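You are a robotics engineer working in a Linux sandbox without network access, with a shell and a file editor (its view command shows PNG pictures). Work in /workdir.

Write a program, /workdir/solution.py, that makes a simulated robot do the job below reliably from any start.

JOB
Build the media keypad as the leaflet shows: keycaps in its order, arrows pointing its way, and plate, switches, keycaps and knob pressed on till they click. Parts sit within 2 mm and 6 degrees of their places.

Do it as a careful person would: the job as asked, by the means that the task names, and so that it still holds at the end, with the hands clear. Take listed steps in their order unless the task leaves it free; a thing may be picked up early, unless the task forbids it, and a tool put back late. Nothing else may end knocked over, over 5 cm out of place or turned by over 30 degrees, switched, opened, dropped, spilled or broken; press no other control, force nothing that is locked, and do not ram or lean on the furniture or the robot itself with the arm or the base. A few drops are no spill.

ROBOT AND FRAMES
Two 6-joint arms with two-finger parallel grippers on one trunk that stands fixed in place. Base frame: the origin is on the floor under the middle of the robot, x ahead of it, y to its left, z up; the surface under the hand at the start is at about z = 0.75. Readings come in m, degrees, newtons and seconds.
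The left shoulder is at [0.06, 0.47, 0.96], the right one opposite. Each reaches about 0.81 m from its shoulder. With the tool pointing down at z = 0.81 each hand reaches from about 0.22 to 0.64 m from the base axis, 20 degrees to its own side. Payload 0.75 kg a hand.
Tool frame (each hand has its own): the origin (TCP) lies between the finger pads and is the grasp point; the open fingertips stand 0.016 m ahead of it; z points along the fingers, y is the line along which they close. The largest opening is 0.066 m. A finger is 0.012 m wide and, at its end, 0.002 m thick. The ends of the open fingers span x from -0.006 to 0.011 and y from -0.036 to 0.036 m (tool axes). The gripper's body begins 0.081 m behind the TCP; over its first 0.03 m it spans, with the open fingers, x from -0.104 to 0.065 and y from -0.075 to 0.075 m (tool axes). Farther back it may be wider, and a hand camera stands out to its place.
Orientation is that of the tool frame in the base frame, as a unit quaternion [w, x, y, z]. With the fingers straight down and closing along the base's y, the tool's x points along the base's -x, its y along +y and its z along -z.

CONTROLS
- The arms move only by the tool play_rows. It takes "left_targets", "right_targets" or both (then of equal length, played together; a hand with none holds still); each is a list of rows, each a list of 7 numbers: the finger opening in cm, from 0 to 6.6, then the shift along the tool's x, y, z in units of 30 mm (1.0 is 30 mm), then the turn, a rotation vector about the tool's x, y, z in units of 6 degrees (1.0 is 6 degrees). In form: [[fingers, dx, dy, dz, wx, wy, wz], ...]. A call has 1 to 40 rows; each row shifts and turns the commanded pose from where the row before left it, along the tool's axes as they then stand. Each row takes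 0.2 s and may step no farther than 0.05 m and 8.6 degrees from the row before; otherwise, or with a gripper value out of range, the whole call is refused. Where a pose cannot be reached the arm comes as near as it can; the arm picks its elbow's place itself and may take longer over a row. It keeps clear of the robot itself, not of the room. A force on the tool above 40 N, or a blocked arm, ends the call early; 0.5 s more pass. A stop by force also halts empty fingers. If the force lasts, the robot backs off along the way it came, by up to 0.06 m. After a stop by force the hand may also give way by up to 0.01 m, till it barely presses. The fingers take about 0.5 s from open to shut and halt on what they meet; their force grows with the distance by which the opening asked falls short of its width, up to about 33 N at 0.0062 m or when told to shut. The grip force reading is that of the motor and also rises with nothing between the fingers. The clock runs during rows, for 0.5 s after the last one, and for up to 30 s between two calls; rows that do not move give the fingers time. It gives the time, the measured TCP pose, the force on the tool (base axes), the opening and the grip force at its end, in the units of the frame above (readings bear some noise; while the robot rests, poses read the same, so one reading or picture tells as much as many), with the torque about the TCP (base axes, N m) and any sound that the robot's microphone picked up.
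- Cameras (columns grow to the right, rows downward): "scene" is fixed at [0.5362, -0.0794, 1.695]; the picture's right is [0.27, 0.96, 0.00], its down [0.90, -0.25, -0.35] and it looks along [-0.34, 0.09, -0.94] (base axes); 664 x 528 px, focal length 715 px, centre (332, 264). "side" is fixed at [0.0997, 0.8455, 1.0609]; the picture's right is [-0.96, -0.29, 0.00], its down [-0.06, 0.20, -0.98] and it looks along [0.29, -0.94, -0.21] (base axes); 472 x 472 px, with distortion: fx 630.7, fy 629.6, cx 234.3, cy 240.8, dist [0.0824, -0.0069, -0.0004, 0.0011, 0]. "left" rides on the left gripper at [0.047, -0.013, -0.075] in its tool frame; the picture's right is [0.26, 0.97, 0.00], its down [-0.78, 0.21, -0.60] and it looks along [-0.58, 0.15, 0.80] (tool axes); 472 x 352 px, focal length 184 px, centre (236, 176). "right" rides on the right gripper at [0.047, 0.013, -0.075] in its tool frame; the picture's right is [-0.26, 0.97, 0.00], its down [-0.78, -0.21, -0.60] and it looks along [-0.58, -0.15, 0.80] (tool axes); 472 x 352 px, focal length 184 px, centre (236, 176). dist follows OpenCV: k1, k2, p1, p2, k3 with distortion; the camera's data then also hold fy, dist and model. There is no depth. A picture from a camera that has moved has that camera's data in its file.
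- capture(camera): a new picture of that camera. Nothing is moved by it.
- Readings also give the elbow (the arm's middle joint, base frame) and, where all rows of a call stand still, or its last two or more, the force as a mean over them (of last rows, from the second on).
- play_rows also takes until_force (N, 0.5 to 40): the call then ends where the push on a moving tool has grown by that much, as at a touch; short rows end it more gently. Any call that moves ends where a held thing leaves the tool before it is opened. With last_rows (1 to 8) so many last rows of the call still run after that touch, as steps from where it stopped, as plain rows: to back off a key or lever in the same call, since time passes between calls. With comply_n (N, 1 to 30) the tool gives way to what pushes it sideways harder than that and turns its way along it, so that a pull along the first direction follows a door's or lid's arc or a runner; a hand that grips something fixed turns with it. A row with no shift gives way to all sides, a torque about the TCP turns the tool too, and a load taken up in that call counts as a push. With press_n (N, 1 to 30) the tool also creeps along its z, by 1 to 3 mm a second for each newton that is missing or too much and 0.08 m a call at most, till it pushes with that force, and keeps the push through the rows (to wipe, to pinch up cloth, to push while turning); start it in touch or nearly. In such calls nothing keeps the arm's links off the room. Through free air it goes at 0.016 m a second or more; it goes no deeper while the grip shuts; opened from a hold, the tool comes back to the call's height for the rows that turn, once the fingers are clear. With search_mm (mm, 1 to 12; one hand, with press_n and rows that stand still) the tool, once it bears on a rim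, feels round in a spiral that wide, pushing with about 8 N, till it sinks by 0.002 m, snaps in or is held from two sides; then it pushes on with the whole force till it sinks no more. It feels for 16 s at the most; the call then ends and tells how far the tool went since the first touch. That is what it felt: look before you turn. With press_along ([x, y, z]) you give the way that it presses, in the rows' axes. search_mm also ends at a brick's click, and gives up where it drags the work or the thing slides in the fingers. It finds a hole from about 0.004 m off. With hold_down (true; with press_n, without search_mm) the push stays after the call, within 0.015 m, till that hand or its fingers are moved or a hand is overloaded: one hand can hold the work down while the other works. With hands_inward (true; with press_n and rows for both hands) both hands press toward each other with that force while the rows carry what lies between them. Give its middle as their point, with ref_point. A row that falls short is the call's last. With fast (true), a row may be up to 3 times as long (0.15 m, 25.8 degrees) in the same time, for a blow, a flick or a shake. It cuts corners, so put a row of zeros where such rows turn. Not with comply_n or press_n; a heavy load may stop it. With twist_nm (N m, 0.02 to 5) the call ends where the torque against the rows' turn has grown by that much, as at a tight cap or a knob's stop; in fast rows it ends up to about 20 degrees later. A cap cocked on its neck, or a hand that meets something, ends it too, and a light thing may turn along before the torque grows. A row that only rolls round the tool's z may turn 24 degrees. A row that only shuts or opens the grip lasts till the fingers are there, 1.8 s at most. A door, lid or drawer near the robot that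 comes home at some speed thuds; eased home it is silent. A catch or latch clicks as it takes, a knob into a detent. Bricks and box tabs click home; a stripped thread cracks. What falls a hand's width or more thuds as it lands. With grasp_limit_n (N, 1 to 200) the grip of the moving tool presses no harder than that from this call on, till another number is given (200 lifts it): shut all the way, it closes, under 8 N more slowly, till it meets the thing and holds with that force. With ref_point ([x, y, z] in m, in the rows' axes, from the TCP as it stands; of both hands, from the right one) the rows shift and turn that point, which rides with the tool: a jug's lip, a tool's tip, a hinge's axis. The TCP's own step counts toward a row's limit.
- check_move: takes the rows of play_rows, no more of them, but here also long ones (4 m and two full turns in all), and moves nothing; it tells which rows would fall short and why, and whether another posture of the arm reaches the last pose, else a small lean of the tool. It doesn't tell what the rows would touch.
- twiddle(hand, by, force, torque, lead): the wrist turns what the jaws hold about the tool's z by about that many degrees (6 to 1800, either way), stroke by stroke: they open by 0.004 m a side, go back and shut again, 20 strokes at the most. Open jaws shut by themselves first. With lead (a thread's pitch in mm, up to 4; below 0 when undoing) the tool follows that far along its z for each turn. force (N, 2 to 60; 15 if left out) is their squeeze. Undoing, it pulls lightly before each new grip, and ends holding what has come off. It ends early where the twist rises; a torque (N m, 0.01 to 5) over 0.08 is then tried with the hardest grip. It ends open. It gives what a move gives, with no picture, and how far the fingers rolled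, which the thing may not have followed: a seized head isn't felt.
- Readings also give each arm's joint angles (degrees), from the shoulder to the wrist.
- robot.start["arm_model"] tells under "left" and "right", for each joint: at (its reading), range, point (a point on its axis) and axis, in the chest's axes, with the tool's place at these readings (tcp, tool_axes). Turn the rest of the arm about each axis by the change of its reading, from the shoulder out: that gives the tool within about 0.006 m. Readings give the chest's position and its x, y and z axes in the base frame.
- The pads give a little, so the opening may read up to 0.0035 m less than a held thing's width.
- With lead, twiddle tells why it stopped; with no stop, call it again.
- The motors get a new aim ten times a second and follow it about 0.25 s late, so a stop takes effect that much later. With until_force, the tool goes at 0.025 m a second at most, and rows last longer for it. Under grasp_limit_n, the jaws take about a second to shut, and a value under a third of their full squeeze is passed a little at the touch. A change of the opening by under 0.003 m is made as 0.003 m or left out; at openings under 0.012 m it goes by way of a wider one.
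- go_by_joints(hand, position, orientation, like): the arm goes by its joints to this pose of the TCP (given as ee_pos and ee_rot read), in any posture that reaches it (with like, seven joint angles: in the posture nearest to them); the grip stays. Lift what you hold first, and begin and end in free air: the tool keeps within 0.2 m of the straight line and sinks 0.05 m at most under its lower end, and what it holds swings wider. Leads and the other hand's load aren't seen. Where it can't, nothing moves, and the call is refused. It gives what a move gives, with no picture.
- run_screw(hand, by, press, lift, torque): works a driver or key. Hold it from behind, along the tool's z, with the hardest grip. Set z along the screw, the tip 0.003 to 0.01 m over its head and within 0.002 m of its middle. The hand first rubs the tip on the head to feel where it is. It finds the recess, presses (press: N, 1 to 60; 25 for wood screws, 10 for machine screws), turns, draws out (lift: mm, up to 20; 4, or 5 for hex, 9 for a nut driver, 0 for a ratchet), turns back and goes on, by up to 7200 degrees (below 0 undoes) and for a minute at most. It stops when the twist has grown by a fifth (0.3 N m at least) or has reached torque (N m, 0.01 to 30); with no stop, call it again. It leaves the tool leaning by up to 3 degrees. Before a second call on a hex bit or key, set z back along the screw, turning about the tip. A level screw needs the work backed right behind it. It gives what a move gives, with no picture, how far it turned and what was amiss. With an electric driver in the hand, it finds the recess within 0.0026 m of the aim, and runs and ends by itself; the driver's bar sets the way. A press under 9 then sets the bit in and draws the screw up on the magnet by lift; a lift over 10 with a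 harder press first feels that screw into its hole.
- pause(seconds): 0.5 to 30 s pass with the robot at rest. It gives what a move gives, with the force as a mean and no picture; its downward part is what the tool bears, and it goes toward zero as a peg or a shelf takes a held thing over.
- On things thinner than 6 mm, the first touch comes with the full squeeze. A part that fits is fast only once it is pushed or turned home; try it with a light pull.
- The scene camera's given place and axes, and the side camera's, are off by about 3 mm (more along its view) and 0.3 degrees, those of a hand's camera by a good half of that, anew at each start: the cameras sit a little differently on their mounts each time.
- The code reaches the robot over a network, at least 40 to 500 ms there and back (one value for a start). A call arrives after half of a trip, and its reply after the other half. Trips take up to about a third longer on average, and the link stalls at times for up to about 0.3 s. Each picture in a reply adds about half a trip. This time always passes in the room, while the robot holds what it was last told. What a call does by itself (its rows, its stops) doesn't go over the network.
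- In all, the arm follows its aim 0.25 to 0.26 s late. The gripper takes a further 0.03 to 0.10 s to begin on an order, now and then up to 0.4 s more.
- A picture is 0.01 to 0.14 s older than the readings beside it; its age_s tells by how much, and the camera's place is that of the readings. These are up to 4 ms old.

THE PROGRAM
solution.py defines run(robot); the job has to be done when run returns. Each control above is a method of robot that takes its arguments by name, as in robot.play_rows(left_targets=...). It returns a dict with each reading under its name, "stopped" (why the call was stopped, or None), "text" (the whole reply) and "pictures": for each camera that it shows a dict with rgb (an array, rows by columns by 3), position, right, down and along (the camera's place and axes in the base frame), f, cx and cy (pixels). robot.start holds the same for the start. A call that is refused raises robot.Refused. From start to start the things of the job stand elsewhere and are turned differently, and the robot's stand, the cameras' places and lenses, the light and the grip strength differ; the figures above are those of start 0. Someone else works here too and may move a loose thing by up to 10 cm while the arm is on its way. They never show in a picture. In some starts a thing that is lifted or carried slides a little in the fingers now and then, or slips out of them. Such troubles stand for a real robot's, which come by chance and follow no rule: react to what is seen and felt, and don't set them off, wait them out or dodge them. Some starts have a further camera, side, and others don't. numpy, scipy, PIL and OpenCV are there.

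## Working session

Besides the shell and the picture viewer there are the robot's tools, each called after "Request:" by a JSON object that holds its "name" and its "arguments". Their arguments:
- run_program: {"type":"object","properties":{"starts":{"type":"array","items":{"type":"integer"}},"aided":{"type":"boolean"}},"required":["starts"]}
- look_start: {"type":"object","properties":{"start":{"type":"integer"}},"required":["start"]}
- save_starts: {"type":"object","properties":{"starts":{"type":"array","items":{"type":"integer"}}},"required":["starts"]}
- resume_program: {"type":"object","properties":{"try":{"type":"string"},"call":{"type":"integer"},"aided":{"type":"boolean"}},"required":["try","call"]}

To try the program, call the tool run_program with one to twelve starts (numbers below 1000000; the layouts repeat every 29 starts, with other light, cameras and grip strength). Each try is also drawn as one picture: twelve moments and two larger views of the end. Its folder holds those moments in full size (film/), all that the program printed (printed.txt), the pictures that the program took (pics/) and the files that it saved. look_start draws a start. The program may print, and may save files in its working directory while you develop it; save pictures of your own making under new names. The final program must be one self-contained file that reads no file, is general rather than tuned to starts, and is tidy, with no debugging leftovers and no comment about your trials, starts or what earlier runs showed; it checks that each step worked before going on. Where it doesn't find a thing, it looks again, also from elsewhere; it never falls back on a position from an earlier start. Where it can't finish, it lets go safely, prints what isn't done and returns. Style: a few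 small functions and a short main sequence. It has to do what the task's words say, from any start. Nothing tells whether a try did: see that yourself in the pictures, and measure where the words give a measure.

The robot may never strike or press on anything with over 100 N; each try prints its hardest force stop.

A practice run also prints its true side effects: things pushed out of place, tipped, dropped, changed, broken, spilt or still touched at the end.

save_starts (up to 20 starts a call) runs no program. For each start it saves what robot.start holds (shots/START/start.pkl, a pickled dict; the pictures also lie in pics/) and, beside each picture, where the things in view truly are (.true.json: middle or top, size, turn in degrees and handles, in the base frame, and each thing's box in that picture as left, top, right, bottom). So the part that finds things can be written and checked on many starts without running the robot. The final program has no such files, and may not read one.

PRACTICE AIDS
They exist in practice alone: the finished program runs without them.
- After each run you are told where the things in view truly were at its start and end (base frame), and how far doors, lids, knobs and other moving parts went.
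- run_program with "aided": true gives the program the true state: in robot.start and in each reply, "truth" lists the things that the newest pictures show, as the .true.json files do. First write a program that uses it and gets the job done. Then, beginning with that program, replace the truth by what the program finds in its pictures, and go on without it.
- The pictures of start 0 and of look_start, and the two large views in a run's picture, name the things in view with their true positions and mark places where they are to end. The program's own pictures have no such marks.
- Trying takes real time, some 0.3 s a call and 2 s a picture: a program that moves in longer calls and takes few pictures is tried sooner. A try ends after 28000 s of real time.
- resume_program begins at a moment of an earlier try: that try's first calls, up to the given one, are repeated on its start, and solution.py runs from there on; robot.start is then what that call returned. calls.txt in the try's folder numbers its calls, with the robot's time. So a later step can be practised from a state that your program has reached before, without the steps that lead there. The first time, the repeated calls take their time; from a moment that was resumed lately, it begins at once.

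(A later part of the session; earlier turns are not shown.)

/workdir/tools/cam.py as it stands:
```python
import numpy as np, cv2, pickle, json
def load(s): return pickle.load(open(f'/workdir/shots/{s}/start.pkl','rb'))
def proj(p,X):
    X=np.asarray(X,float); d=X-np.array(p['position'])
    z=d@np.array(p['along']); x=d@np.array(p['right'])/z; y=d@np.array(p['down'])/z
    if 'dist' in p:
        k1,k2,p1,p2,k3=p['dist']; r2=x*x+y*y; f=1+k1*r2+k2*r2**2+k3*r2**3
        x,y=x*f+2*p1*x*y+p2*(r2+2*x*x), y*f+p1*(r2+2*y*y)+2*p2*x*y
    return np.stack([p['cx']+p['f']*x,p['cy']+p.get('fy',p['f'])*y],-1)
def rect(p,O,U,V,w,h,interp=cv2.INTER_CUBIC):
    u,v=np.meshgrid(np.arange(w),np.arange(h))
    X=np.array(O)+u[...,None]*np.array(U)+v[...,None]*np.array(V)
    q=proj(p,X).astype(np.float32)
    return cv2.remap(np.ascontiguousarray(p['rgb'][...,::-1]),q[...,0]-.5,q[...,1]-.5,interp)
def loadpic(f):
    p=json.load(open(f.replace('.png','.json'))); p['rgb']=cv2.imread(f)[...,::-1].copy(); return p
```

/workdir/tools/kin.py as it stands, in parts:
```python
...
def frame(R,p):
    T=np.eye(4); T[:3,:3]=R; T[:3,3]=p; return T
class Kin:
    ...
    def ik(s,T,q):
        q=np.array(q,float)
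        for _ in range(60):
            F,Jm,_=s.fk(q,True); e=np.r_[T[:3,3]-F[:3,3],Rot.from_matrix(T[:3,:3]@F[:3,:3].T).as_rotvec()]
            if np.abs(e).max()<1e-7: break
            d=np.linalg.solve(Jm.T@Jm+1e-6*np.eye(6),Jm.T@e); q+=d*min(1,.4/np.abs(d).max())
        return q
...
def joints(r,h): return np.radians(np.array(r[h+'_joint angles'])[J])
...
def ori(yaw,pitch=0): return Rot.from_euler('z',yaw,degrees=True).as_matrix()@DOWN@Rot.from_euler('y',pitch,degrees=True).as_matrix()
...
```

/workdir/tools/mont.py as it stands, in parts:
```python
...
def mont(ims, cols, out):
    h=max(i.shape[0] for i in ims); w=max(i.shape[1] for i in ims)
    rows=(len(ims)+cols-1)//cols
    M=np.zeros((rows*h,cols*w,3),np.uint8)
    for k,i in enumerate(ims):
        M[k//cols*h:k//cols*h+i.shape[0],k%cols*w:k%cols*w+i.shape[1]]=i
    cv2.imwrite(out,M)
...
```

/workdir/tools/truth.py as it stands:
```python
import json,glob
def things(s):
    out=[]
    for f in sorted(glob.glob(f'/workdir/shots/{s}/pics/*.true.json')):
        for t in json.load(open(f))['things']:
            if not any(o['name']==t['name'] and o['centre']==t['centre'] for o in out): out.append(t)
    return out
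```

View /workdir/tmp/a.png

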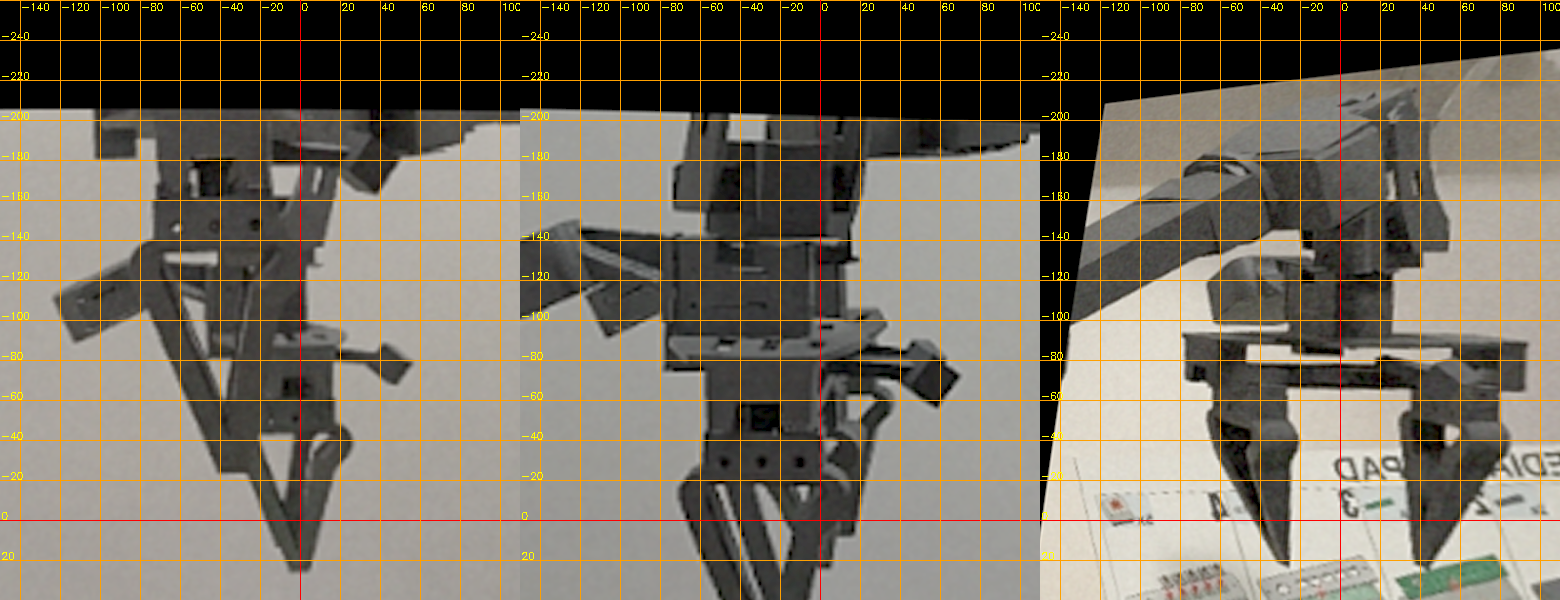

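```bash
cd /workdir; for d in runs/005* runs/007*; do stat -c '%y %n' $d/solution.py $d/pics/000_left.png $d/log.pkl $d/film.png; done; du -sh runs; df -h /workdir | tail -1
```

```text
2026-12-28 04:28:41.736910566 +0000 runs/005_start0/solution.py
1970-01-01 00:00:00.000000000 +0000 runs/005_start0/pics/000_left.png
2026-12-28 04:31:47.543683459 +0000 runs/005_start0/log.pkl
1970-01-01 00:00:00.000000000 +0000 runs/005_start0/film.png
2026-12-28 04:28:42.151052602 +0000 runs/005_start11/solution.py
1970-01-01 00:00:00.000000000 +0000 runs/005_start11/pics/000_left.png
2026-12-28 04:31:26.975682591 +0000 runs/005_start11/log.pkl
1970-01-01 00:00:00.000000000 +0000 runs/005_start11/film.png
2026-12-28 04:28:42.257258828 +0000 runs/005_start12/solution.py
1970-01-01 00:00:00.000000000 +0000 runs/005_start12/pics/000_left.png
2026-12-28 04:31:40.479683161 +0000 runs/005_start12/log.pkl
1970-01-01 00:00:00.000000000 +0000 runs/005_start12/film.png
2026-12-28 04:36:45.827495515 +0000 runs/007_start11/solution.py
1970-01-01 00:00:00.000000000 +0000 runs/007_start11/pics/000_left.png
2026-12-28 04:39:43.299703525 +0000 runs/007_start11/log.pkl
1970-01-01 00:00:00.000000000 +0000 runs/007_start11/film.png
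300M	runs
/dev/vda        252G  1.9G   80G   3% /
```

```bash
cd /workdir; mkdir -p src; cat > src/a_base.py <<'E'
import itertools
import cv2
import numpy as np
from scipy.spatial.transform import Rotation

cv2.setNumThreads(1)

MM = 0.001
DEG = np.pi / 180
X, Y, Z = np.eye(3)
MAT_Z = 0.761
TABLE_Z = 0.750


class Trouble(Exception):
    """A step did not work."""


# ---------------------------------------------------------------- geometry

def unit(v):
    return v / (np.linalg.norm(v, axis=-1, keepdims=True) + 1e-12)


def turn(vector):
    """The 4x4 rotation (or a stack of them) for a rotation vector."""
    vector = np.asarray(vector, float)
    pose = np.tile(np.eye(4), vector.shape[:-1] + (1, 1))
    pose[..., :3, :3] = Rotation.from_rotvec(vector.reshape(-1, 3)).as_matrix().reshape(vector.shape + (3,))
    return pose


def shift(vector):
    vector = np.asarray(vector, float)
    pose = np.tile(np.eye(4), vector.shape[:-1] + (1, 1))
    pose[..., :3, 3] = vector
    return pose


def about(axis, angle):
    return turn(np.multiply.outer(angle, axis))


def flat(x, y, z, yaw):
    return shift([x, y, z]) @ about(Z, yaw)


def nudge(six):
    return shift(six[:3]) @ turn(six[3:])


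def moved_to(pose, point):
    pose = np.array(pose)
    pose[..., :3, 3] = point
    return pose


inv = np.linalg.inv


def rotate(pose, vectors):
    return vectors @ np.swapaxes(pose[..., :3, :3], -1, -2)


def carry(pose, points):
    points = np.asarray(points, float)
    return rotate(pose, points) + (pose[..., None, :3, 3] if points.ndim > 1 else pose[..., :3, 3])


def rotation_vector(pose):
    return Rotation.from_matrix(pose[..., :3, :3]).as_rotvec()


def yaw_of(pose):
    return np.arctan2(pose[1, 0], pose[0, 0])


def tilt_of(pose):
    return np.arccos(np.clip(pose[..., 2, 2], -1, 1))


def wrap(angle, period=2 * np.pi):
    return (angle + period / 2) % period - period / 2


def gap(a, b):
    """Distance in the plane of the table."""
    return np.linalg.norm(np.asarray(a)[..., :2] - np.asarray(b)[..., :2], axis=-1)


def pointing_down(point, yaw, lean=0.0):
    """A tool pose; it leans about the line along which the fingers close."""
    return shift(point) @ about(Z, yaw) @ about(Y, np.pi + np.asarray(lean))


E
cat > tools/build.py <<'E'
import sys,glob
src=''.join(open(f).read() for f in sorted(glob.glob('/workdir/src/*.py')))
open('/workdir/tools/lib.py','w').write(src)
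if len(sys.argv)>1 and sys.argv[1]!='-':
    src+='\n\n'+''.join(open(f).read()+'\n' for f in sys.argv[1:])
open('/workdir/solution.py','w').write(src)
E
cat > solution.py <<'E'
import sys; sys.path.insert(0,'/workdir/tools')
from kin import *
import pickle,time
def run(robot):
    log=[]
    def gj(h,T):
        k=Kin(robot.start,h); q=k.ik(T,joints(robot.start,h)); x=Rot.from_matrix(T[:3,:3]).as_quat(); d=np.degrees(q)
        return robot.go_by_joints(hand=h,position=T[:3,3].tolist(),orientation=[x[3],x[0],x[1],x[2]],like=[d[0],d[1],0,*d[2:]])
    gj('right',frame(ori(0),[.2,-.5,1.1]))
    for yaw in (17,-73):
        r=gj('left',frame(ori(yaw),[.22,.45,.875])); log.append((r,robot.capture(camera='side')['pictures']['side']))
    r=gj('left',frame(ori(0),[.3,.3,.9]))
    f=open('out.txt','w')
    for x in (.26,.22,.2,.18,.16):
      for yaw,lean in ((0,0),(90,0),(-150,0),(0,25),(0,45),(-150,-25),(-150,-45),(90,40)):
        T0=frame(ori(0),[.3,.3,.9]); T=frame(ori(yaw,-lean),[x,.15,.77]); rv=np.degrees(Rot.from_matrix(T0[:3,:3].T@T[:3,:3]).as_rotvec())
        t=robot.check_move(left_targets=[[3,*(T0[:3,:3].T@(T[:3,3]-T0[:3,3])/.03),*(rv/6)]])['text']; print(x,yaw,lean,t[:130],file=f)
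    pickle.dump(log,open('log.pkl','wb'))
E
```

```text
(no output)
```

Request:
{"name": "run_program", "arguments": {"starts": [0]}}

```text
start 0: the program ran to its end; ended at 14 s after 46 calls; force stops 0; side effects: none; picture: runs/009_start0/film.png
truly, at the start (base frame, m): keypad case middle [0.351, 0.094, 0.774], turned 3.0 degrees; keypad circuit board middle [0.385, 0.255, 0.779], turned -90.0 degrees; switch plate middle [0.295, 0.255, 0.771], turned -90.0 degrees; key switch middle [0.256, -0.157, 0.768], turned -98.0 degrees; key switch middle [0.247, 0.016, 0.768], turned 154.0 degrees; key switch middle [0.226, 0.127, 0.757], turned 175.0 degrees; key switch middle [0.223, -0.247, 0.757], turned 48.0 degrees; key switch middle [0.462, -0.039, 0.757], turned 90.0 degrees; keycap middle [0.415, -0.104, 0.765], turned 30.0 degrees; keycap middle [0.416, -0.053, 0.765], turned -170.0 degrees; keycap middle [0.349, -0.014, 0.765], turned 167.0 degrees; keycap middle [0.436, 0.017, 0.765], turned 20.0 degrees; keycap middle [0.229, -0.044, 0.762], turned -109.0 degrees; knurled knob middle [0.309, -0.234, 0.769], turned -143.0 degrees; project board middle [0.34, 0.06, 0.759], turned -90.0 degrees; leaflet middle [0.568, 0.06, 0.883], turned -90.0 degrees
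truly, at the end (base frame, m): keypad case middle [0.351, 0.094, 0.774], turned 3.0 degrees; keypad circuit board middle [0.385, 0.255, 0.779], turned -90.0 degrees; switch plate middle [0.295, 0.255, 0.771], turned -90.0 degrees; key switch middle [0.256, -0.157, 0.768], turned -98.0 degrees; key switch middle [0.247, 0.016, 0.768], turned 154.0 degrees; key switch middle [0.226, 0.127, 0.757], turned 175.0 degrees; key switch middle [0.223, -0.247, 0.757], turned 48.0 degrees; key switch middle [0.462, -0.039, 0.757], turned 90.0 degrees; keycap middle [0.415, -0.104, 0.765], turned 30.0 degrees; keycap middle [0.416, -0.053, 0.765], turned -170.0 degrees; keycap middle [0.349, -0.014, 0.765], turned 167.0 degrees; keycap middle [0.436, 0.017, 0.765], turned 20.0 degrees; keycap middle [0.229, -0.044, 0.762], turned -109.0 degrees; knurled knob middle [0.309, -0.234, 0.769], turned -143.0 degrees; steel parts dish middle [0.388, 0.449, 0.771], turned 1.0 degrees; ruler middle [0.25, 0.538, 0.751], turned -91.0 degrees
```

```bash
cd /workdir; R=$(ls -d runs/* | tail -1); cat $R/out.txt | sed 's/left hand would fall short: row 1 (row 1://' | cut -c1-110; python3 - <<E
import sys; sys.path.insert(0,'tools')
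from cam import *; from kin import *; from mont import mont
def grid(im,x0,z0,r,step=.02,sx=1):
    h,w=im.shape[:2]
    for v in np.arange(-.3,1.2,step):
        u=int(round((v-x0)/r*sx)); 
        if 0<=u<w: cv2.line(im,(u,0),(u,h),(0,160,255) if abs(v)>1e-6 else (0,0,255),1); cv2.putText(im,'%d'%round(v*1000),(u+1,10),0,.33,(0,255,255),1)
        u=int(round((v-z0)/r))
        if 0<=u<h: cv2.line(im,(0,u),(w,u),(0,160,255) if abs(v)>1e-6 else (0,0,255),1); cv2.putText(im,'%d'%round(v*1000),(1,u-1),0,.33,(0,255,255),1)
    return im
ims=[]
for ax,(d,p) in enumerate(pickle.load(open('$R/log.pkl','rb'))):
    T=pose(d,'left'); r=.0004
    im=rect(p,T[:3,3]-.15*T[:3,ax]-.24*T[:3,2],T[:3,ax]*r,T[:3,2]*r,650,700); im=(255*(im/255.)**.55).astype(np.uint8); ims.append(grid(im,-.15,-.24,r))
mont(ims,2,'tmp/a.png')
E
```

```text
0.26 0 0 every row is in reach
0.26 90 0 every row is in reach
0.26 -150 0 every row is in reach
0.26 0 25  the arm would meet the robot's body; short by 0.025 m and 3.0 degrees; no clear posture 
0.26 0 45  the arm would meet the robot's body; short by 0.055 m and 13.0 degrees; no clear posture
0.26 -150 -25  the arm would meet the robot's body; short by 0.031 m and 23.0 degrees; no clear posture
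0.26 -150 -45  the arm would meet the robot's body; short by 0.056 m and 42.0 degrees; no clear posture
0.26 90 40 every row is in reach
0.22 0 0 every row is in reach
0.22 90 0  the arm would meet the robot's body; short by 0.048 m and 20.0 degrees; no clear posture
0.22 -150 0  the arm would meet the robot's body; short by 0.049 m and 34.0 degrees; no clear posture
0.22 0 25  the arm would meet the robot's body; short by 0.036 m and 4.0 degrees; no clear posture 
0.22 0 45  the arm would meet the robot's body; short by 0.062 m and 14.0 degrees; no clear posture
0.22 -150 -25  the arm would meet the robot's body; short by 0.068 m and 48.0 degrees; no clear posture
0.22 -150 -45  the arm would meet the robot's body; short by 0.078 m and 56.0 degrees; no clear posture
0.22 90 40  the arm would meet the robot's body; short by 0.06 m and 27.0 degrees; no clear posture 
0.2 0 0  the arm would meet the robot's body; short by 0.014 m and 0.0 degrees; no clear posture 
0.2 90 0  the arm would meet the robot's body; short by 0.07 m and 29.0 degrees; no clear posture 
0.2 -150 0  the arm would meet the robot's body; short by 0.071 m and 48.0 degrees; no clear posture
0.2 0 25  the arm would meet the robot's body; short by 0.047 m and 5.0 degrees; no clear posture 
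0.2 0 45  the arm would meet the robot's body; short by 0.064 m and 14.0 degrees; no clear posture
0.2 -150 -25  the arm would meet the robot's body; short by 0.084 m and 57.0 degrees; no clear posture
0.2 -150 -45  the arm would meet the robot's body; short by 0.092 m and 63.0 degrees; no clear posture
0.2 90 40  the arm would meet the robot's body; short by 0.076 m and 33.0 degrees; no clear posture
0.18 0 0  the arm would meet the robot's body; short by 0.042 m and 0.0 degrees; no clear posture 
0.18 90 0  the arm would meet the robot's body; short by 0.089 m and 35.0 degrees; no clear posture
0.18 -150 0  the arm would meet the robot's body; short by 0.09 m and 58.0 degrees; no clear posture 
0.18 0 25  the arm would meet the robot's body; short by 0.062 m and 7.0 degrees; no clear posture 
0.18 0 45  the arm would meet the robot's body; short by 0.076 m and 15.0 degrees; no clear posture
0.18 -150 -25  the arm would meet the robot's body; short by 0.098 m and 64.0 degrees; no clear posture
0.18 -150 -45  the arm would meet the robot's body; short by 0.105 m and 69.0 degrees; no clear posture
0.18 90 40  the arm would meet the robot's body; short by 0.091 m and 38.0 degrees; no clear posture
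0.16 0 0  the arm would meet the robot's body; short by 0.064 m and 0.0 degrees; no clear posture 
0.16 90 0  the arm would meet the robot's body; short by 0.107 m and 40.0 degrees; no clear posture
0.16 -150 0  the arm would meet the robot's body; short by 0.11 m and 68.0 degrees; no clear posture 
0.16 0 25  the arm would meet the robot's body; short by 0.077 m and 8.0 degrees; no clear posture 
0.16 0 45  the arm would meet the robot's body; short by 0.086 m and 16.0 degrees; no clear posture
0.16 -150 -25  the arm would meet the robot's body; short by 0.114 m and 71.0 degrees; no clear posture
0.16 -150 -45  the arm would meet the robot's body; short by 0.119 m and 75.0 degrees; no clear posture
0.16 90 40  the arm would meet the robot's body; short by 0.106 m and 42.0 degrees; no clear posture
```

View /workdir/tmp/a.png

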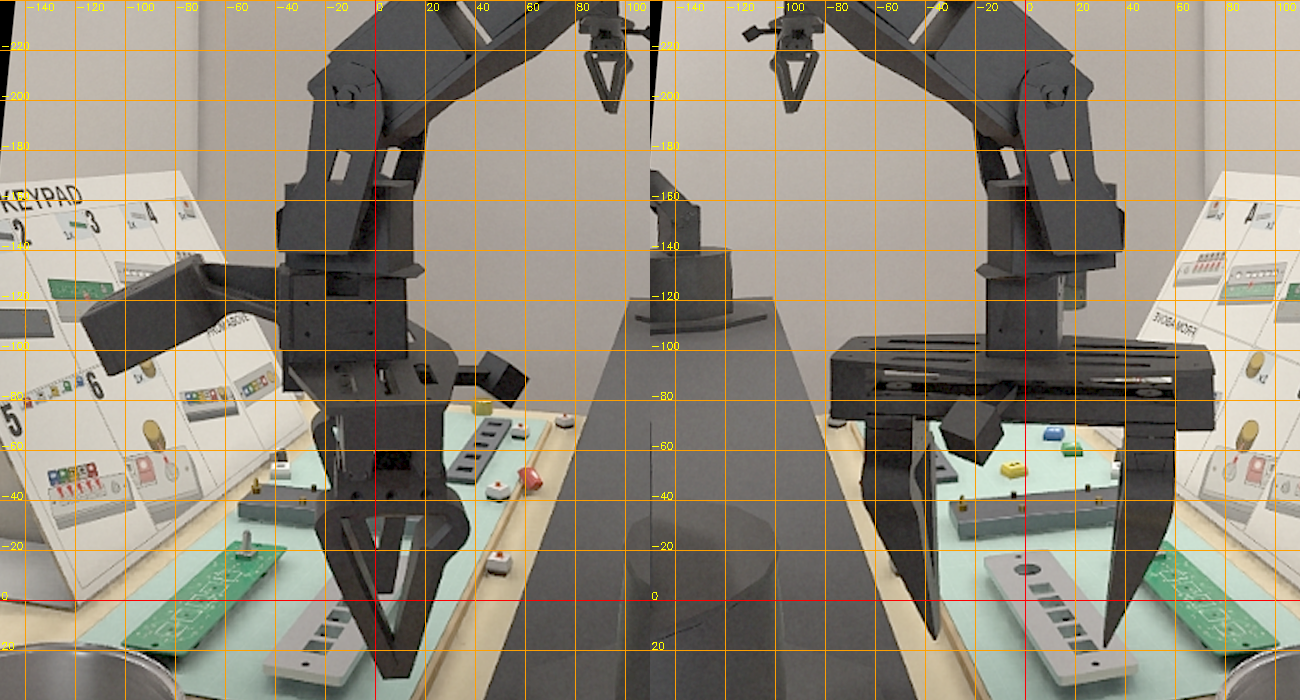

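```bash
cd /workdir; cat > solution.py <<'E'
import sys; sys.path.insert(0,'/workdir/tools')
from kin import *
import pickle,time,re
def run(robot):
    log=[]
    def gj(h,T):
        k=Kin(robot.start,h); q=k.ik(T,joints(robot.start,h)); x=Rot.from_matrix(T[:3,:3]).as_quat(); d=np.degrees(q)
        return robot.go_by_joints(hand=h,position=T[:3,3].tolist(),orientation=[x[3],x[0],x[1],x[2]],like=[d[0],d[1],0,*d[2:]])
    gj('right',frame(ori(0),[.2,-.5,1.1]))
    T0=frame(ori(0),[.4,.2,.9]); r=gj('left',T0)
    def row(A,B): return [3,*(A[:3,:3].T@(B[:3,3]-A[:3,3])/.03),*(np.degrees(Rot.from_matrix(A[:3,:3].T@B[:3,:3]).as_rotvec())/6)]
    for z in (.77,.80,.84):
      for yaw in range(-180,91,30):
        for lean in (-45,-20,0,20,45):
            A=frame(ori(yaw),[.4,.2,.9]); B=frame(ori(yaw,lean),[.36,.17,z]); C=frame(ori(yaw,lean),[.10,.17,z])
            t=robot.check_move(left_targets=[row(T0,A),row(A,B),row(B,C)])['text']; log.append((z,yaw,lean,t))
    pickle.dump(log,open('log.pkl','wb'))
E
```

```text
(no output)
```

Request:
{"name": "run_program", "arguments": {"starts": [21]}}

```text
start 21: the program ran to its end; ended at 54 s after 152 calls; force stops 0; side effects: none; picture: runs/010_start21/film.png
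truly, at the start (base frame, m): keypad case middle [0.39, 0.032, 0.774], turned 139.0 degrees; keypad circuit board middle [0.484, 0.207, 0.779], turned -90.0 degrees; switch plate middle [0.394, 0.207, 0.771], turned -90.0 degrees; key switch middle [0.522, -0.212, 0.768], turned -40.0 degrees; key switch middle [0.454, -0.085, 0.768], turned -66.0 degrees; key switch middle [0.346, -0.069, 0.768], turned -150.0 degrees; key switch middle [0.406, -0.147, 0.768], turned 176.0 degrees; key switch middle [0.359, -0.192, 0.768], turned -112.0 degrees; keycap middle [0.538, -0.269, 0.765], turned -36.0 degrees; keycap middle [0.488, -0.195, 0.765], turned -5.0 degrees; keycap middle [0.452, -0.275, 0.765], turned -75.0 degrees; keycap middle [0.404, -0.278, 0.765], turned 106.0 degrees; keycap middle [0.532, -0.17, 0.765], turned -12.0 degrees; knurled knob middle [0.425, -0.209, 0.769], turned -148.0 degrees; project board middle [0.439, 0.012, 0.759], turned -90.0 degrees; leaflet middle [0.668, 0.01, 0.883], turned -90.0 degrees
truly, at the end (base frame, m): keypad case middle [0.39, 0.032, 0.774], turned 139.0 degrees; keypad circuit board middle [0.484, 0.207, 0.779], turned -90.0 degrees; switch plate middle [0.394, 0.207, 0.771], turned -90.0 degrees; key switch middle [0.522, -0.212, 0.768], turned -40.0 degrees; key switch middle [0.454, -0.085, 0.768], turned -66.0 degrees; key switch middle [0.346, -0.069, 0.768], turned -150.0 degrees; key switch middle [0.406, -0.147, 0.768], turned 176.0 degrees; key switch middle [0.359, -0.192, 0.768], turned -112.0 degrees; keycap middle [0.538, -0.269, 0.765], turned -36.0 degrees; keycap middle [0.488, -0.195, 0.765], turned -5.0 degrees; keycap middle [0.452, -0.275, 0.765], turned -75.0 degrees; keycap middle [0.404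, -0.278, 0.765], turned 106.0 degrees; keycap middle [0.532, -0.17, 0.765], turned -12.0 degrees; knurled knob middle [0.425, -0.209, 0.769], turned -148.0 degrees; project board middle [0.439, 0.012, 0.759], turned -90.0 degrees; steel parts dish middle [0.488, 0.4, 0.771], turned -1.0 degrees
```

```bash
cd /workdir; R=$(ls -d runs/* | tail -1); python3 - <<E
import pickle,re
L=pickle.load(open('$R/log.pkl','rb')); print(L[0][3]); 
for z in (.77,.80,.84):
  print('z',z)
  for lean in (-45,-20,0,20,45):
    o=[]
    for zz,y,l,t in L:
        if zz==z and l==lean:
            m=re.search(r'row 3: (.*?); short by ([\d.]+) m and ([\d.]+)',t)
            o.append(('%3d'%(100+float(m[2])*1000)+('' if 'body' in m[1] else '?')+('!' if 'row 2' in t else '')) if m else ('ok' if 'every' in t else 'xx'))
    print('%4d'%lean,*['%5s'%v for v in o])
E
```

```text
left hand would fall short: row 3 (row 3: the arm would meet the robot's body; short by 0.085 m and 0.0 degrees; no clear posture reaches the last pose from here)
z 0.77
 -45   185   205   222   254   282    xx   283   285   283   254
 -20   185   214   234   249   263   264   267   250   263   249
   0   205   231   243   237   244   233   206   233   244   237
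  20   317   307   264   250   234   216   189   216   234   250
  45   341   330   285   254   221   210   192   210   221   254
z 0.8
 -45   191   207   221   240   257    xx   283   265   259   238
 -20   186   211   231   235   250   244   221   244   249   234
   0   198   224   237   233   237   223   198   223   237   233
  20   216   240   248   234   231   212   194   212   230   234
  45   341   330   279   238   220   213   198   213   220   238
z 0.84
 -45   191   207   215   223  244?   212   193   212   219   223
 -20   186   203   216   217   220   208   189   208   219   217
   0   183   202   215   215   218   207   190   207   218   215
  20   182   200   216   216   219   210   194   210   217   216
  45   325   308   262   221   215   212   196   212   215   221
```

```bash
cd /workdir; cat > src/b_shapes.py <<'E'
# ---------------------------------------------------------------- shapes (sizes in mm)

def oblong(length, width=None, x=0.0, y=0.0):
    return np.array([[-1, -1], [1, -1], [1, 1], [-1, 1]]) * [length / 2, (width or length) / 2] + [x, y]


def disc(diameter, x=0.0, y=0.0, corners=20):
    angles = np.arange(corners) * 2 * np.pi / corners
    return diameter / 2 * np.c_[np.cos(angles), np.sin(angles)] + [x, y]


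def at_height(outline, z):
    return np.c_[outline, np.full(len(outline), z)] * MM


def edge(a, b, spacing, normal=Z, other=None, smooth=False):
    """Rows of point, direction, the normals of both faces, and whether it shows only as a contour."""
    count = max(1, round(np.linalg.norm(b - a) / (spacing * MM)))
    points = a + np.outer((np.arange(count) + 1) / (count + 1), b - a)
    rest = np.r_[unit(b - a), normal, normal if other is None else other, smooth]
    return np.c_[points, np.tile(rest, (count, 1))]


def rim(outline, z, spacing=3):
    corners = at_height(outline, z)
    return np.vstack([edge(a, b, spacing) for a, b in zip(corners, np.roll(corners, -1, 0))])


MAT_EDGES = rim(oblong(582, 202), 0, 6)
RACK_EDGES = np.vstack([rim(oblong(190, 28, 165, -55), 5.6, 5)]
                       + [rim(oblong(14.6, x=165 + 36 * i, y=-55), 5.6, 4) for i in range(-2, 3)])
BOARD_EDGES = np.vstack([MAT_EDGES, RACK_EDGES])


E
cat > src/c_view.py <<'E'
# ---------------------------------------------------------------- pictures

def camera_pose(picture):
    axes = np.array([picture["right"], picture["down"], picture["along"]]).T
    return shift(picture["position"]) @ turn(Rotation.from_matrix(axes).as_rotvec())


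class View:
    """A picture with its camera's pose; convex bodies in `blockers` (camera frame) hide parts of it."""

    def __init__(self, picture, pose=None, blockers=()):
        self.pose = camera_pose(picture) if pose is None else pose
        self.focal, self.centre = picture["f"], np.array([picture["cx"], picture["cy"]])
        self.image = cv2.GaussianBlur(picture["rgb"].astype(np.float32), (0, 0), 0.6)
        self.open = np.zeros(self.image.shape[:2], np.float32)
        self.open[3:-3, 3:-3] = 1
        for corners in blockers:
            self.hide(corners)

    def hide(self, corners):
        hull = cv2.convexHull(self.pixels(corners).clip(-9000, 9000).astype(np.int32))
        cv2.fillConvexPoly(self.open, hull, 0)
        cv2.polylines(self.open, [hull], True, 0, 3)

    def pixels(self, points):
        return self.centre + self.focal * points[..., :2] / np.maximum(points[..., 2:], 4 * MM)

    def project(self, points):
        return self.pixels(carry(inv(self.pose), points))

    def ray(self, pixel):
        return unit(rotate(self.pose, np.r_[(pixel - self.centre) / self.focal, 1]))


def sample(image, pixels):
    grid = pixels.reshape(-1, pixels.shape[-2], 2).astype(np.float32) - 0.5
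    parts = [cv2.remap(image, grid[i:i + 30000], None, cv2.INTER_LINEAR) for i in range(0, len(grid), 30000)]
    return np.concatenate(parts).reshape(pixels.shape[:-1] + image.shape[2:])


def any_contrast(change):
    return np.linalg.norm(change, axis=-1)


def onto_mat(change):
    return 3 * np.maximum(change @ [1, -1, 0], 0)


def seen_edges(view, edges, placed):
    """The edge points that face the camera and are not hidden, with their pixels and normals."""
    points = carry(placed, edges[:, :3])
    one, other = [(rotate(placed, edges[:, i:i + 3]) * unit(points)).sum(1) < -0.02 for i in (6, 9)]
    pixels = view.pixels(points)
    along = unit(view.pixels(points + 0.1 * MM * rotate(placed, edges[:, 3:6])) - pixels)
    keep = np.where(edges[:, 12] > 0, one ^ other, one | other) & (sample(view.open, pixels) > 0.99)
    return edges[keep, :3], pixels[keep], along[keep] @ [[0, 1], [-1, 0]]


def nearest_edges(view, pixels, normals, reach, contrast):
    """How far along each normal the picture has an edge, and how clear (0 to 1) that edge is."""
    steps = np.arange(-reach - 1, reach + 1.01, 0.5)
    line = pixels[:, None] + steps[:, None] * normals[:, None]
    side = 0.7 * (normals @ [[0, 1], [-1, 0]])[:, None]
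    profile = (sample(view.image, line + side) + sample(view.image, line - side)) / 2
    slope = contrast(profile[:, 2:] - profile[:, :-2])
    steps = steps[2:-2]
    before, here, after = slope[:, :-2], slope[:, 1:-1], slope[:, 2:]
    clear = np.tanh(5 * here / (profile[:, 2:-2].mean(2) + 20)) * (here >= np.maximum(before, after))
    clear *= sample(view.open, line[:, 2:-2]) > 0.5
    best = np.arange(len(pixels)), np.argmax(clear * np.exp(-1.2 * (steps / reach) ** 2), 1)
    bend = np.minimum(before[best] - 2 * here[best] + after[best], -1e-6)
    return steps[best[1]] + np.clip((before[best] - after[best]) / bend, -1, 1) / 4, clear[best] ** 2


def align(sights, place, spread, reaches, start=None, contrast=any_contrast):
    """Finds the numbers x (near zero, within about `spread`) that lay model edges on picture edges.

    `sights` lists (view, edges); place(x) gives each one's model-to-camera transform.
    Returns x and the share of the visible edge points that found their edge.
    """
    spread = np.asarray(spread, float)
    x = np.zeros(len(spread)) if start is None else np.array(start)
    for reach in reaches:
        placed = np.array([place(x + step) for step in np.vstack([0 * x, np.diag(spread) * 1e-4])])
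        rows = [np.zeros((0, len(x) + 2))]
        for i, (view, edges) in enumerate(sights):
            points, pixels, normals = seen_edges(view, edges, placed[0, i])
            if len(points):
                slopes = ((view.pixels(carry(placed[1:, i], points)) - pixels) * normals).sum(2).T / 1e-4
                rows.append(np.column_stack([slopes, *nearest_edges(view, pixels, normals, reach, contrast)]))
        rows = np.vstack(rows)
        slopes, offsets, clear, change = rows[:, :-2], rows[:, -2], rows[:, -1], 0 * x
        for _ in range(5):
            miss = offsets - slopes @ change
            weighted = slopes.T * clear / (1 + (miss / (0.25 * reach + 0.2)) ** 2) ** 2 / (0.25 * reach + 0.2) ** 2
            change = np.linalg.solve(weighted @ slopes + np.eye(len(x)), weighted @ offsets - x / spread)
        x = x + change * spread
    return x, (clear * np.exp(-(miss / 0.8) ** 2)).sum() / (len(miss) + 10)


E
cat > tools/t_cal.py <<'E'
from lib import *
import pickle,sys,time,cam
from truth import things
np.set_printoptions(precision=2,suppress=True,linewidth=170)
E

```

```text
(no output)
```

```bash
cd /workdir; cat > src/d_arm.py <<'E'
# ---------------------------------------------------------------- the arms

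UPPER_ARM, FOREARM, HAND = np.array([0.0595, 0, 0.3]), 0.3, 0.1997
TIP = 16 * MM
LOWEST = np.array([-170, -100, 28, -120, 14, -170]) * DEG
HIGHEST = np.array([170, 66, 170, 120, 122, 170]) * DEG
ERROR_SPREAD = np.r_[np.array([1, 1, 1, 2.5, 2.5, 3]) * DEG, [2.5 * MM] * 3, [0.2 * DEG] * 3, 6 * MM, 6 * MM, 2 * MM]


def finger_corners(side, width):
    """The corners of one finger in the tool frame."""
    profile = [(-4, 0, 16), (7, 0, 16), (-4, 2.5, 16), (7, 2.5, 16), (-22, 0, -40), (31, 0, -36), (-20, 31, -42),
               (28, 31, -38), (-22, 0, -80), (24, 0, -80), (-22, 33, -80), (24, 33, -80)]
    return (np.array(profile) * MM + [0, width / 2, 0]) * [1, side, 1]


class Arm:
    """One arm. Its poses are true ones: the readings corrected by the errors that `calibrate` finds."""

    def __init__(self, robot, side):
        self.robot, self.side = robot, side
        model = robot.start["arm_model"][side]
        self.shoulder = np.add(model["point"][1], robot.start["chest position"])
        self.handed = np.sign(model["axis"][0][2])
        self.error = np.zeros(15)           # joint offsets, camera mount, shift against the board
        self.lead = np.array([[-0.35, -1.3, -0.9, -0.1, -0.2, -0.3], [0.35, 0.1, 0, 0.1, 0.1, 0.3]]) * DEG
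        self.read(robot.start)
        self.aim, self.grip, self.clicks = self.joints.copy(), self.width, 0
        self.mount = inv(self.forward(self.joints)) @ camera_pose(robot.start["pictures"][side])

    def forward(self, q):
        a = np.moveaxis(q, -1, 0)
        return (shift(self.shoulder) @ about(Z, a[0]) @ about(Y, a[1]) @ shift(UPPER_ARM) @ about(Y, a[2])
                @ shift(FOREARM * Z) @ about(Z, a[3]) @ about(Y, a[4]) @ shift(HAND * Z) @ about(Z, a[5]))

    def inverse(self, pose):
        x, y, z = np.moveaxis(pose[..., :3, 3] - HAND * pose[..., :3, 2] - self.shoulder, -1, 0)
        upper, crank = np.linalg.norm(UPPER_ARM), np.arctan2(UPPER_ARM[0], UPPER_ARM[2])
        bend = np.arccos(np.clip((x * x + y * y + z * z - upper ** 2 - FOREARM ** 2) / (2 * upper * FOREARM), -1, 1))
        swing = np.arctan2(y, x)
        pitch = np.arctan2(np.hypot(x, y), z) - np.arctan2(FOREARM * np.sin(bend), upper + FOREARM * np.cos(bend))
        wrist = about(Y, -pitch - bend) @ about(Z, -swing) @ pose
        return np.stack([swing, pitch - crank, bend + crank, np.arctan2(wrist[..., 1, 2], wrist[..., 0, 2]),
                         tilt_of(wrist), np.arctan2(wrist[..., 2, 1], -wrist[..., 2, 0])], -1)

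    def true_pose(self, q, error=None):
        error = self.error if error is None else error
        return shift(error[12:]) @ self.forward(q + error[:6])

    def true_mount(self, error=None):
        error = self.error if error is None else error
        return shift(error[6:9]) @ self.mount @ turn(error[9:12])

    def joints_for(self, pose):
        return self.inverse(shift(-self.error[12:]) @ pose) - self.error[:6]

    def reaches(self, pose):
        q = self.joints_for(pose)
        return ((q > LOWEST) & (q < HIGHEST)).all(-1)

    @property
    def pose(self):
        return self.true_pose(self.joints)

    def read(self, reply):
        w, *xyz = reply[self.side + "_ee_rot"]
        self.joints = self.inverse(shift(reply[self.side + "_ee_pos"]) @ turn(Rotation.from_quat([*xyz, w]).as_rotvec()))
        self.width, self.force = reply[self.side + "_width"], np.array(reply[self.side + "_wrist_force"])
        self.reply = reply

    def snap(self):
        """A picture of the hand camera, and the joints at which it was taken."""
        picture = self.robot.capture(camera=self.side)["pictures"][self.side]
        return picture, self.joints

    def view(self, picture, q):
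        fingers = [carry(inv(self.true_mount()), finger_corners(side, self.width)) for side in (-1, 1)]
        return View(picture, self.true_pose(q) @ self.true_mount(), fingers)

    def look(self):
        return self.view(*self.snap())

    def swing(self, q):
        """Goes to these joint angles, all joints together."""
        aim = q + self.lead.mean(0)
        pose, d = self.forward(aim), aim / DEG * [self.handed, 1, 1, self.handed, 1, self.handed]
        *xyz, w = Rotation.from_matrix(pose[:3, :3]).as_quat()
        self.read(self.robot.go_by_joints(hand=self.side, position=pose[:3, 3].tolist(), orientation=[w, *xyz],
                                          like=[*d[:2], 0, *d[2:]]))
        self.aim = aim

    def play(self, aims, **options):
        """Plays one row for each set of joint aims."""
        poses = self.forward(np.vstack([self.aim, aims]))
        steps = inv(poses[:-1]) @ poses[1:]
        rows = np.c_[np.full(len(steps), self.grip * 100), steps[:, :3, 3] / 0.03, rotation_vector(steps) / (6 * DEG)]
        self.read(self.robot.play_rows(**{self.side + "_targets": rows.tolist()}, **options))
        self.aim = self.joints.copy() if self.reply["stopped"] else np.array(aims[-1])
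        self.clicks += "click" in self.reply["text"]

    def slide(self, goal, step=15 * MM, **options):
        """Goes straight to the goal. Each joint is aimed ahead by what friction and weight take from it."""
        start = self.pose
        swivel, way = rotation_vector(goal @ inv(start)), goal[:3, 3] - start[:3, 3]
        count = int(np.clip(np.ceil(max(np.linalg.norm(way) / step, np.linalg.norm(swivel) / (6 * DEG))), 1, 39))
        share = np.linspace(0, 1, count + 1)[:, None]
        path = self.joints_for(moved_to(turn(share * swivel) @ start, start[:3, 3] + share * way))
        sense = np.clip(np.diff(path, axis=0) * count / (0.1 * DEG), -1, 1)
        aims = path[1:] + self.lead.mean(0) + sense * np.diff(self.lead, axis=0) / 2
        before = self.joints
        self.play(aims, **options)
        if not self.reply["stopped"]:
            for row, sign in enumerate((-1, 1)):
                driven = sign * sense[-1] > 0.99
                miss = np.clip(path[-1] - self.joints, -0.5 * DEG, 0.5 * DEG)
                self.lead[row] += driven * np.where(sign * (self.joints - before) > 0.05 * DEG, 0.5, 0.8) * miss

    def settle(self, goal, within=0.7 * MM, tries=5):
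        for _ in range(tries):
            miss = goal[:3, 3] - self.pose[:3, 3]
            if np.linalg.norm(miss * [1, 1, 0.6]) < within and np.linalg.norm(rotation_vector(goal @ inv(self.pose))) < DEG:
                break
            self.slide(goal)

    def set_grip(self, width, **options):
        self.grip = width
        self.play([self.aim], **options)


E
cat > src/e_bench.py <<'E'
# ---------------------------------------------------------------- finding the board and calibrating

def top_view(view, frame, half, pixel=1.5 * MM):
    """The plane z = 0 of `frame` as seen from above, and the frame's x, y of each of its pixels."""
    grid = np.stack(np.meshgrid(*[np.arange(-h, h, pixel) for h in half]), -1)
    pixels = view.project(carry(frame, np.dstack([grid, 0 * grid[..., 0]]).reshape(-1, 3))).reshape(grid.shape)
    return sample(view.image, pixels) * (sample(view.open, pixels)[..., None] > 0.99), grid


def find_board(view):
    """The pose of the project board: its x runs to the robot's right, its y away from the robot."""
    found = []
    for yaw in np.arange(-110, -69, 2) * DEG:
        frame = flat(0.4, 0.1, MAT_Z, yaw)
        image, grid = top_view(view, frame, (0.65, 0.4), 3 * MM)
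        mint = np.clip((image[..., 1] - image[..., 0]) / (image[..., 1] + 40), -0.2, 0.2)
        pattern = np.pad(np.pad(np.zeros((55, 182), np.float32), 6, constant_values=1), 6, constant_values=-0.9)
        _, best, _, (column, row) = cv2.minMaxLoc(cv2.filter2D(mint, -1, pattern, borderType=cv2.BORDER_CONSTANT))
        found.append((best, frame @ shift([*grid[row, column], 0])))
    guess = max(found, key=lambda item: item[0])[1]
    place = lambda x: [inv(view.pose) @ guess @ flat(x[0], x[1], 0, x[2])]
    x, _ = align([(view, MAT_EDGES)], place, [0.01, 0.01, 2 * DEG], (6, 4, 2), contrast=onto_mat)
    x, quality = align([(view, BOARD_EDGES)], place, [0.01, 0.01, 2 * DEG], (2, 1.5), x)
    return guess @ flat(x[0], x[1], 0, x[2]), quality


def fit_errors(arm, shots, board):
    """Finds the arm's errors from hand-camera pictures of the board."""
    views, joints = [arm.view(*shot) for shot in shots], np.array([q for _, q in shots])
    place = lambda x: inv(arm.true_pose(joints, x) @ arm.true_mount(x)) @ board
    x, _ = align([(v, MAT_EDGES) for v in views], place, ERROR_SPREAD, (35, 30, 25, 18, 12, 8, 5), contrast=onto_mat)
    return align([(v, BOARD_EDGES) for v in views], place, ERROR_SPREAD, (5, 4, 3, 2, 2, 1.5), x)


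E
python3 tools/build.py; cat > tools/t_cal.py <<'E'
from lib import *
import pickle,sys,time,cam,types
from truth import things
np.set_printoptions(precision=2,suppress=True,linewidth=170)
o=[]
for s in range(40):
    d=cam.load(s); B,q=find_board(View(d['pictures']['scene'])); t=[t for t in things(s) if 'circuit' in t['name']][0]
    Tb=flat(*t['centre'][:2],MAT_Z,t['yaw']*DEG)@shift([.195,-.045,0]); o.append('%d:(%.0f %.0f %.1f q%.2f)'%(s,*(B-Tb)[:2,3]*1000,yaw_of(B@inv(Tb))/DEG,q))
print(*o)
P,D=pickle.load(open('/workdir/tmp/ba.pkl','rb'))
for s in (0,11,12):
    start,log,scene=pickle.load(open(f'/workdir/runs/005_start{s}/log.pkl','rb')); B,q=find_board(View(scene)); t=[t for t in things(s) if 'project' in t['name']][0]; Tb=flat(*t['centre'][:2],MAT_Z,t['yaw']*DEG)
    for h in('left','right'):
        a=Arm(types.SimpleNamespace(start=start),h); S={}
        for i,e in enumerate(log):
            if e['h']==h and 'pic' in e: a.read(e['r']); S[i]=(e['pic'],a.joints)
        ks=list(S)
        for sub in (ks,ks[0::7],ks[3::7]):
            t0=time.time(); x,q=fit_errors(a,[S[i] for i in sub],B); E=[]
            for ss,i,C in D:
                if ss==s and i in S:
                    T=a.true_pose(S[i][1],x); Dm=B@inv(Tb)@C@inv(T@a.true_mount(x)); E.append(np.r_[(carry(Dm,T[:3,3])-T[:3,3])/MM,rotation_vector(Dm)/DEG])
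            print(s,h,len(sub),'q%.2f'%q,x[:6]/DEG,x[6:9]/MM,x[12:]/MM,'med',np.median(np.abs(E),0),'%.1fs'%(time.time()-t0))
E
cd tools; python3 t_cal.py
```

```text
0:(-3 0 -0.2 q0.50) 1:(-1 5 0.3 q0.38) 2:(12 -4 -0.5 q0.41) 3:(-2 -2 0.2 q0.48) 4:(-6 -0 0.4 q0.48) 5:(-0 -3 -0.2 q0.45) 6:(-4 -4 -0.3 q0.43) 7:(3 3 0.2 q0.51) 8:(-2 -0 -0.3 q0.59) 9:(2 -3 -0.4 q0.41) 10:(-7 -6 -0.0 q0.54) 11:(3 2 -0.1 q0.48) 12:(-2 -3 0.1 q0.52) 13:(-1 4 -0.3 q0.52) 14:(-2 -3 -0.3 q0.56) 15:(-1 3 -0.2 q0.51) 16:(11 5 0.0 q0.56) 17:(2 -9 0.2 q0.47) 18:(6 -0 -0.2 q0.39) 19:(1 2 -0.6 q0.49) 20:(-0 -6 -0.0 q0.33) 21:(-3 -1 -0.1 q0.52) 22:(-4 -4 -0.1 q0.51) 23:(4 -1 0.0 q0.48) 24:(-1 2 -0.2 q0.41) 25:(-9 4 -1.0 q0.40) 26:(-4 0 0.3 q0.52) 27:(3 -1 0.1 q0.39) 28:(-6 9 -0.0 q0.38) 29:(1 0 -0.1 q0.54) 30:(10 -7 0.1 q0.38) 31:(-0 -0 0.1 q0.55) 32:(2 3 -0.2 q0.43) 33:(4 -4 0.5 q0.46) 34:(11 -9 0.1 q0.45) 35:(-0 -1 0.0 q0.49) 36:(1 6 0.2 q0.50) 37:(-1 2 -0.3 q0.42) 38:(-3 0 -0.4 q0.49) 39:(3 -5 -0.0 q0.29)
0 left 57 q0.53 [ 0.29 -0.18  0.25 -1.54 -0.29 -3.  ] [ 1.15  2.11 -0.86] [-1.63  2.1   1.03] med [0.29 0.2  0.17 0.12 0.11 0.06] 0.7s
0 left 9 q0.51 [ 0.31  0.08 -0.05 -1.52 -0.21 -2.97] [ 1.54  1.58 -0.94] [-2.52  2.56  1.29] med [0.41 0.43 0.19 0.2  0.11 0.05] 0.1s
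0 left 8 q0.58 [ 0.23 -0.16  0.17 -1.47 -0.19 -3.15] [ 0.73  1.98 -0.37] [-1.52  2.31  1.48] med [0.17 0.38 0.22 0.13 0.09 0.07] 0.1s
0 right 57 q0.60 [-0.39 -0.23 -0.33  1.32 -0.5  -0.01] [0.32 0.15 1.66] [-8.43 -0.   -0.59] med [0.79 0.23 0.52 0.21 0.44 0.05] 0.6s
0 right 9 q0.64 [-0.4  -0.22 -0.18  1.48 -0.41 -0.11] [ 0.28 -0.05 -0.03] [-6.77  0.81 -1.42] med [0.43 0.36 0.44 0.23 0.25 0.06] 0.1s
0 right 8 q0.62 [-0.11 -0.41  0.06  1.41 -0.72  0.14] [0.09 0.32 2.9 ] [-5.45 -0.4   1.23] med [0.46 0.27 0.31 0.25 0.31 0.11] 0.1s
11 left 57 q0.49 [ 0.46  0.15  0.17 -2.02  0.31  2.89] [-2.46 -0.93  2.6 ] [6.56 4.18 2.11] med [0.81 0.15 0.15 0.07 0.33 0.04] 0.6s
11 left 9 q0.47 [ 0.51  0.01  0.11 -1.92  0.49  2.9 ] [-2.29 -0.65  1.46] [ 5.94  3.49 -0.08] med [0.56 0.13 0.18 0.08 0.24 0.05] 0.1s
11 left 8 q0.53 [ 0.41  0.31  0.13 -1.95  0.27  2.84] [-2.66 -0.74  3.11] [6.59 4.26 3.63] med [0.93 0.16 0.24 0.08 0.35 0.06] 0.1s
11 right 57 q0.57 [-0.84  0.5   0.14  1.5  -2.76 -2.29] [-0.27  0.11 -0.78] [-6.11  2.4   2.94] med [1.49 0.48 0.69 0.22 0.75 0.08] 0.6s
11 right 9 q0.58 [-0.79  0.3  -0.    1.31 -2.53 -2.05] [-1.2   0.27 -0.44] [-6.86  2.13  1.44] med [1.28 0.83 0.47 0.35 0.66 0.16] 0.1s
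11 right 8 q0.60 [-0.91  0.37 -0.01  1.33 -2.8  -2.19] [-0.49  0.45 -0.5 ] [-8.14  1.41  1.63] med [1.17 0.85 0.5  0.4  0.57 0.16] 0.1s
12 left 57 q0.55 [-0.24  0.2   0.31  1.12 -0.73  2.63] [-0.18 -1.76 -1.89] [-2.35 -4.31  2.48] med [0.77 0.28 0.17 0.06 0.29 0.05] 0.6s
12 left 9 q0.54 [-0.41  0.19  0.4   1.13 -0.81  2.45] [-0.24 -2.11 -1.6 ] [-1.54 -3.63  3.1 ] med [0.69 0.17 0.18 0.08 0.29 0.05] 0.1s
12 left 8 q0.58 [-0.13  0.42 -0.19  1.22 -0.41  2.69] [ 0.4  -1.64 -2.05] [-4.3  -4.3   1.38] med [0.62 0.38 0.16 0.07 0.23 0.07] 0.1s
12 right 57 q0.44 [-0.78 -0.12 -0.27  3.01 -2.18  2.66] [-2.16 -2.57  1.38] [-9.76 -7.37 -1.19] med [0.42 0.33 0.32 0.14 0.31 0.06] 0.6s
12 right 9 q0.44 [-0.63 -0.45  0.26  3.05 -2.43  2.81] [-2.37 -2.52  0.61] [-7.95 -7.   -2.3 ] med [0.48 0.45 0.37 0.12 0.25 0.06] 0.1s
12 right 8 q0.44 [-1.02  0.2  -0.6   3.01 -2.15  2.47] [-2.23 -2.52  1.11] [-12.21  -6.56  -0.18] med [0.44 0.35 0.34 0.12 0.28 0.06] 0.1s
```

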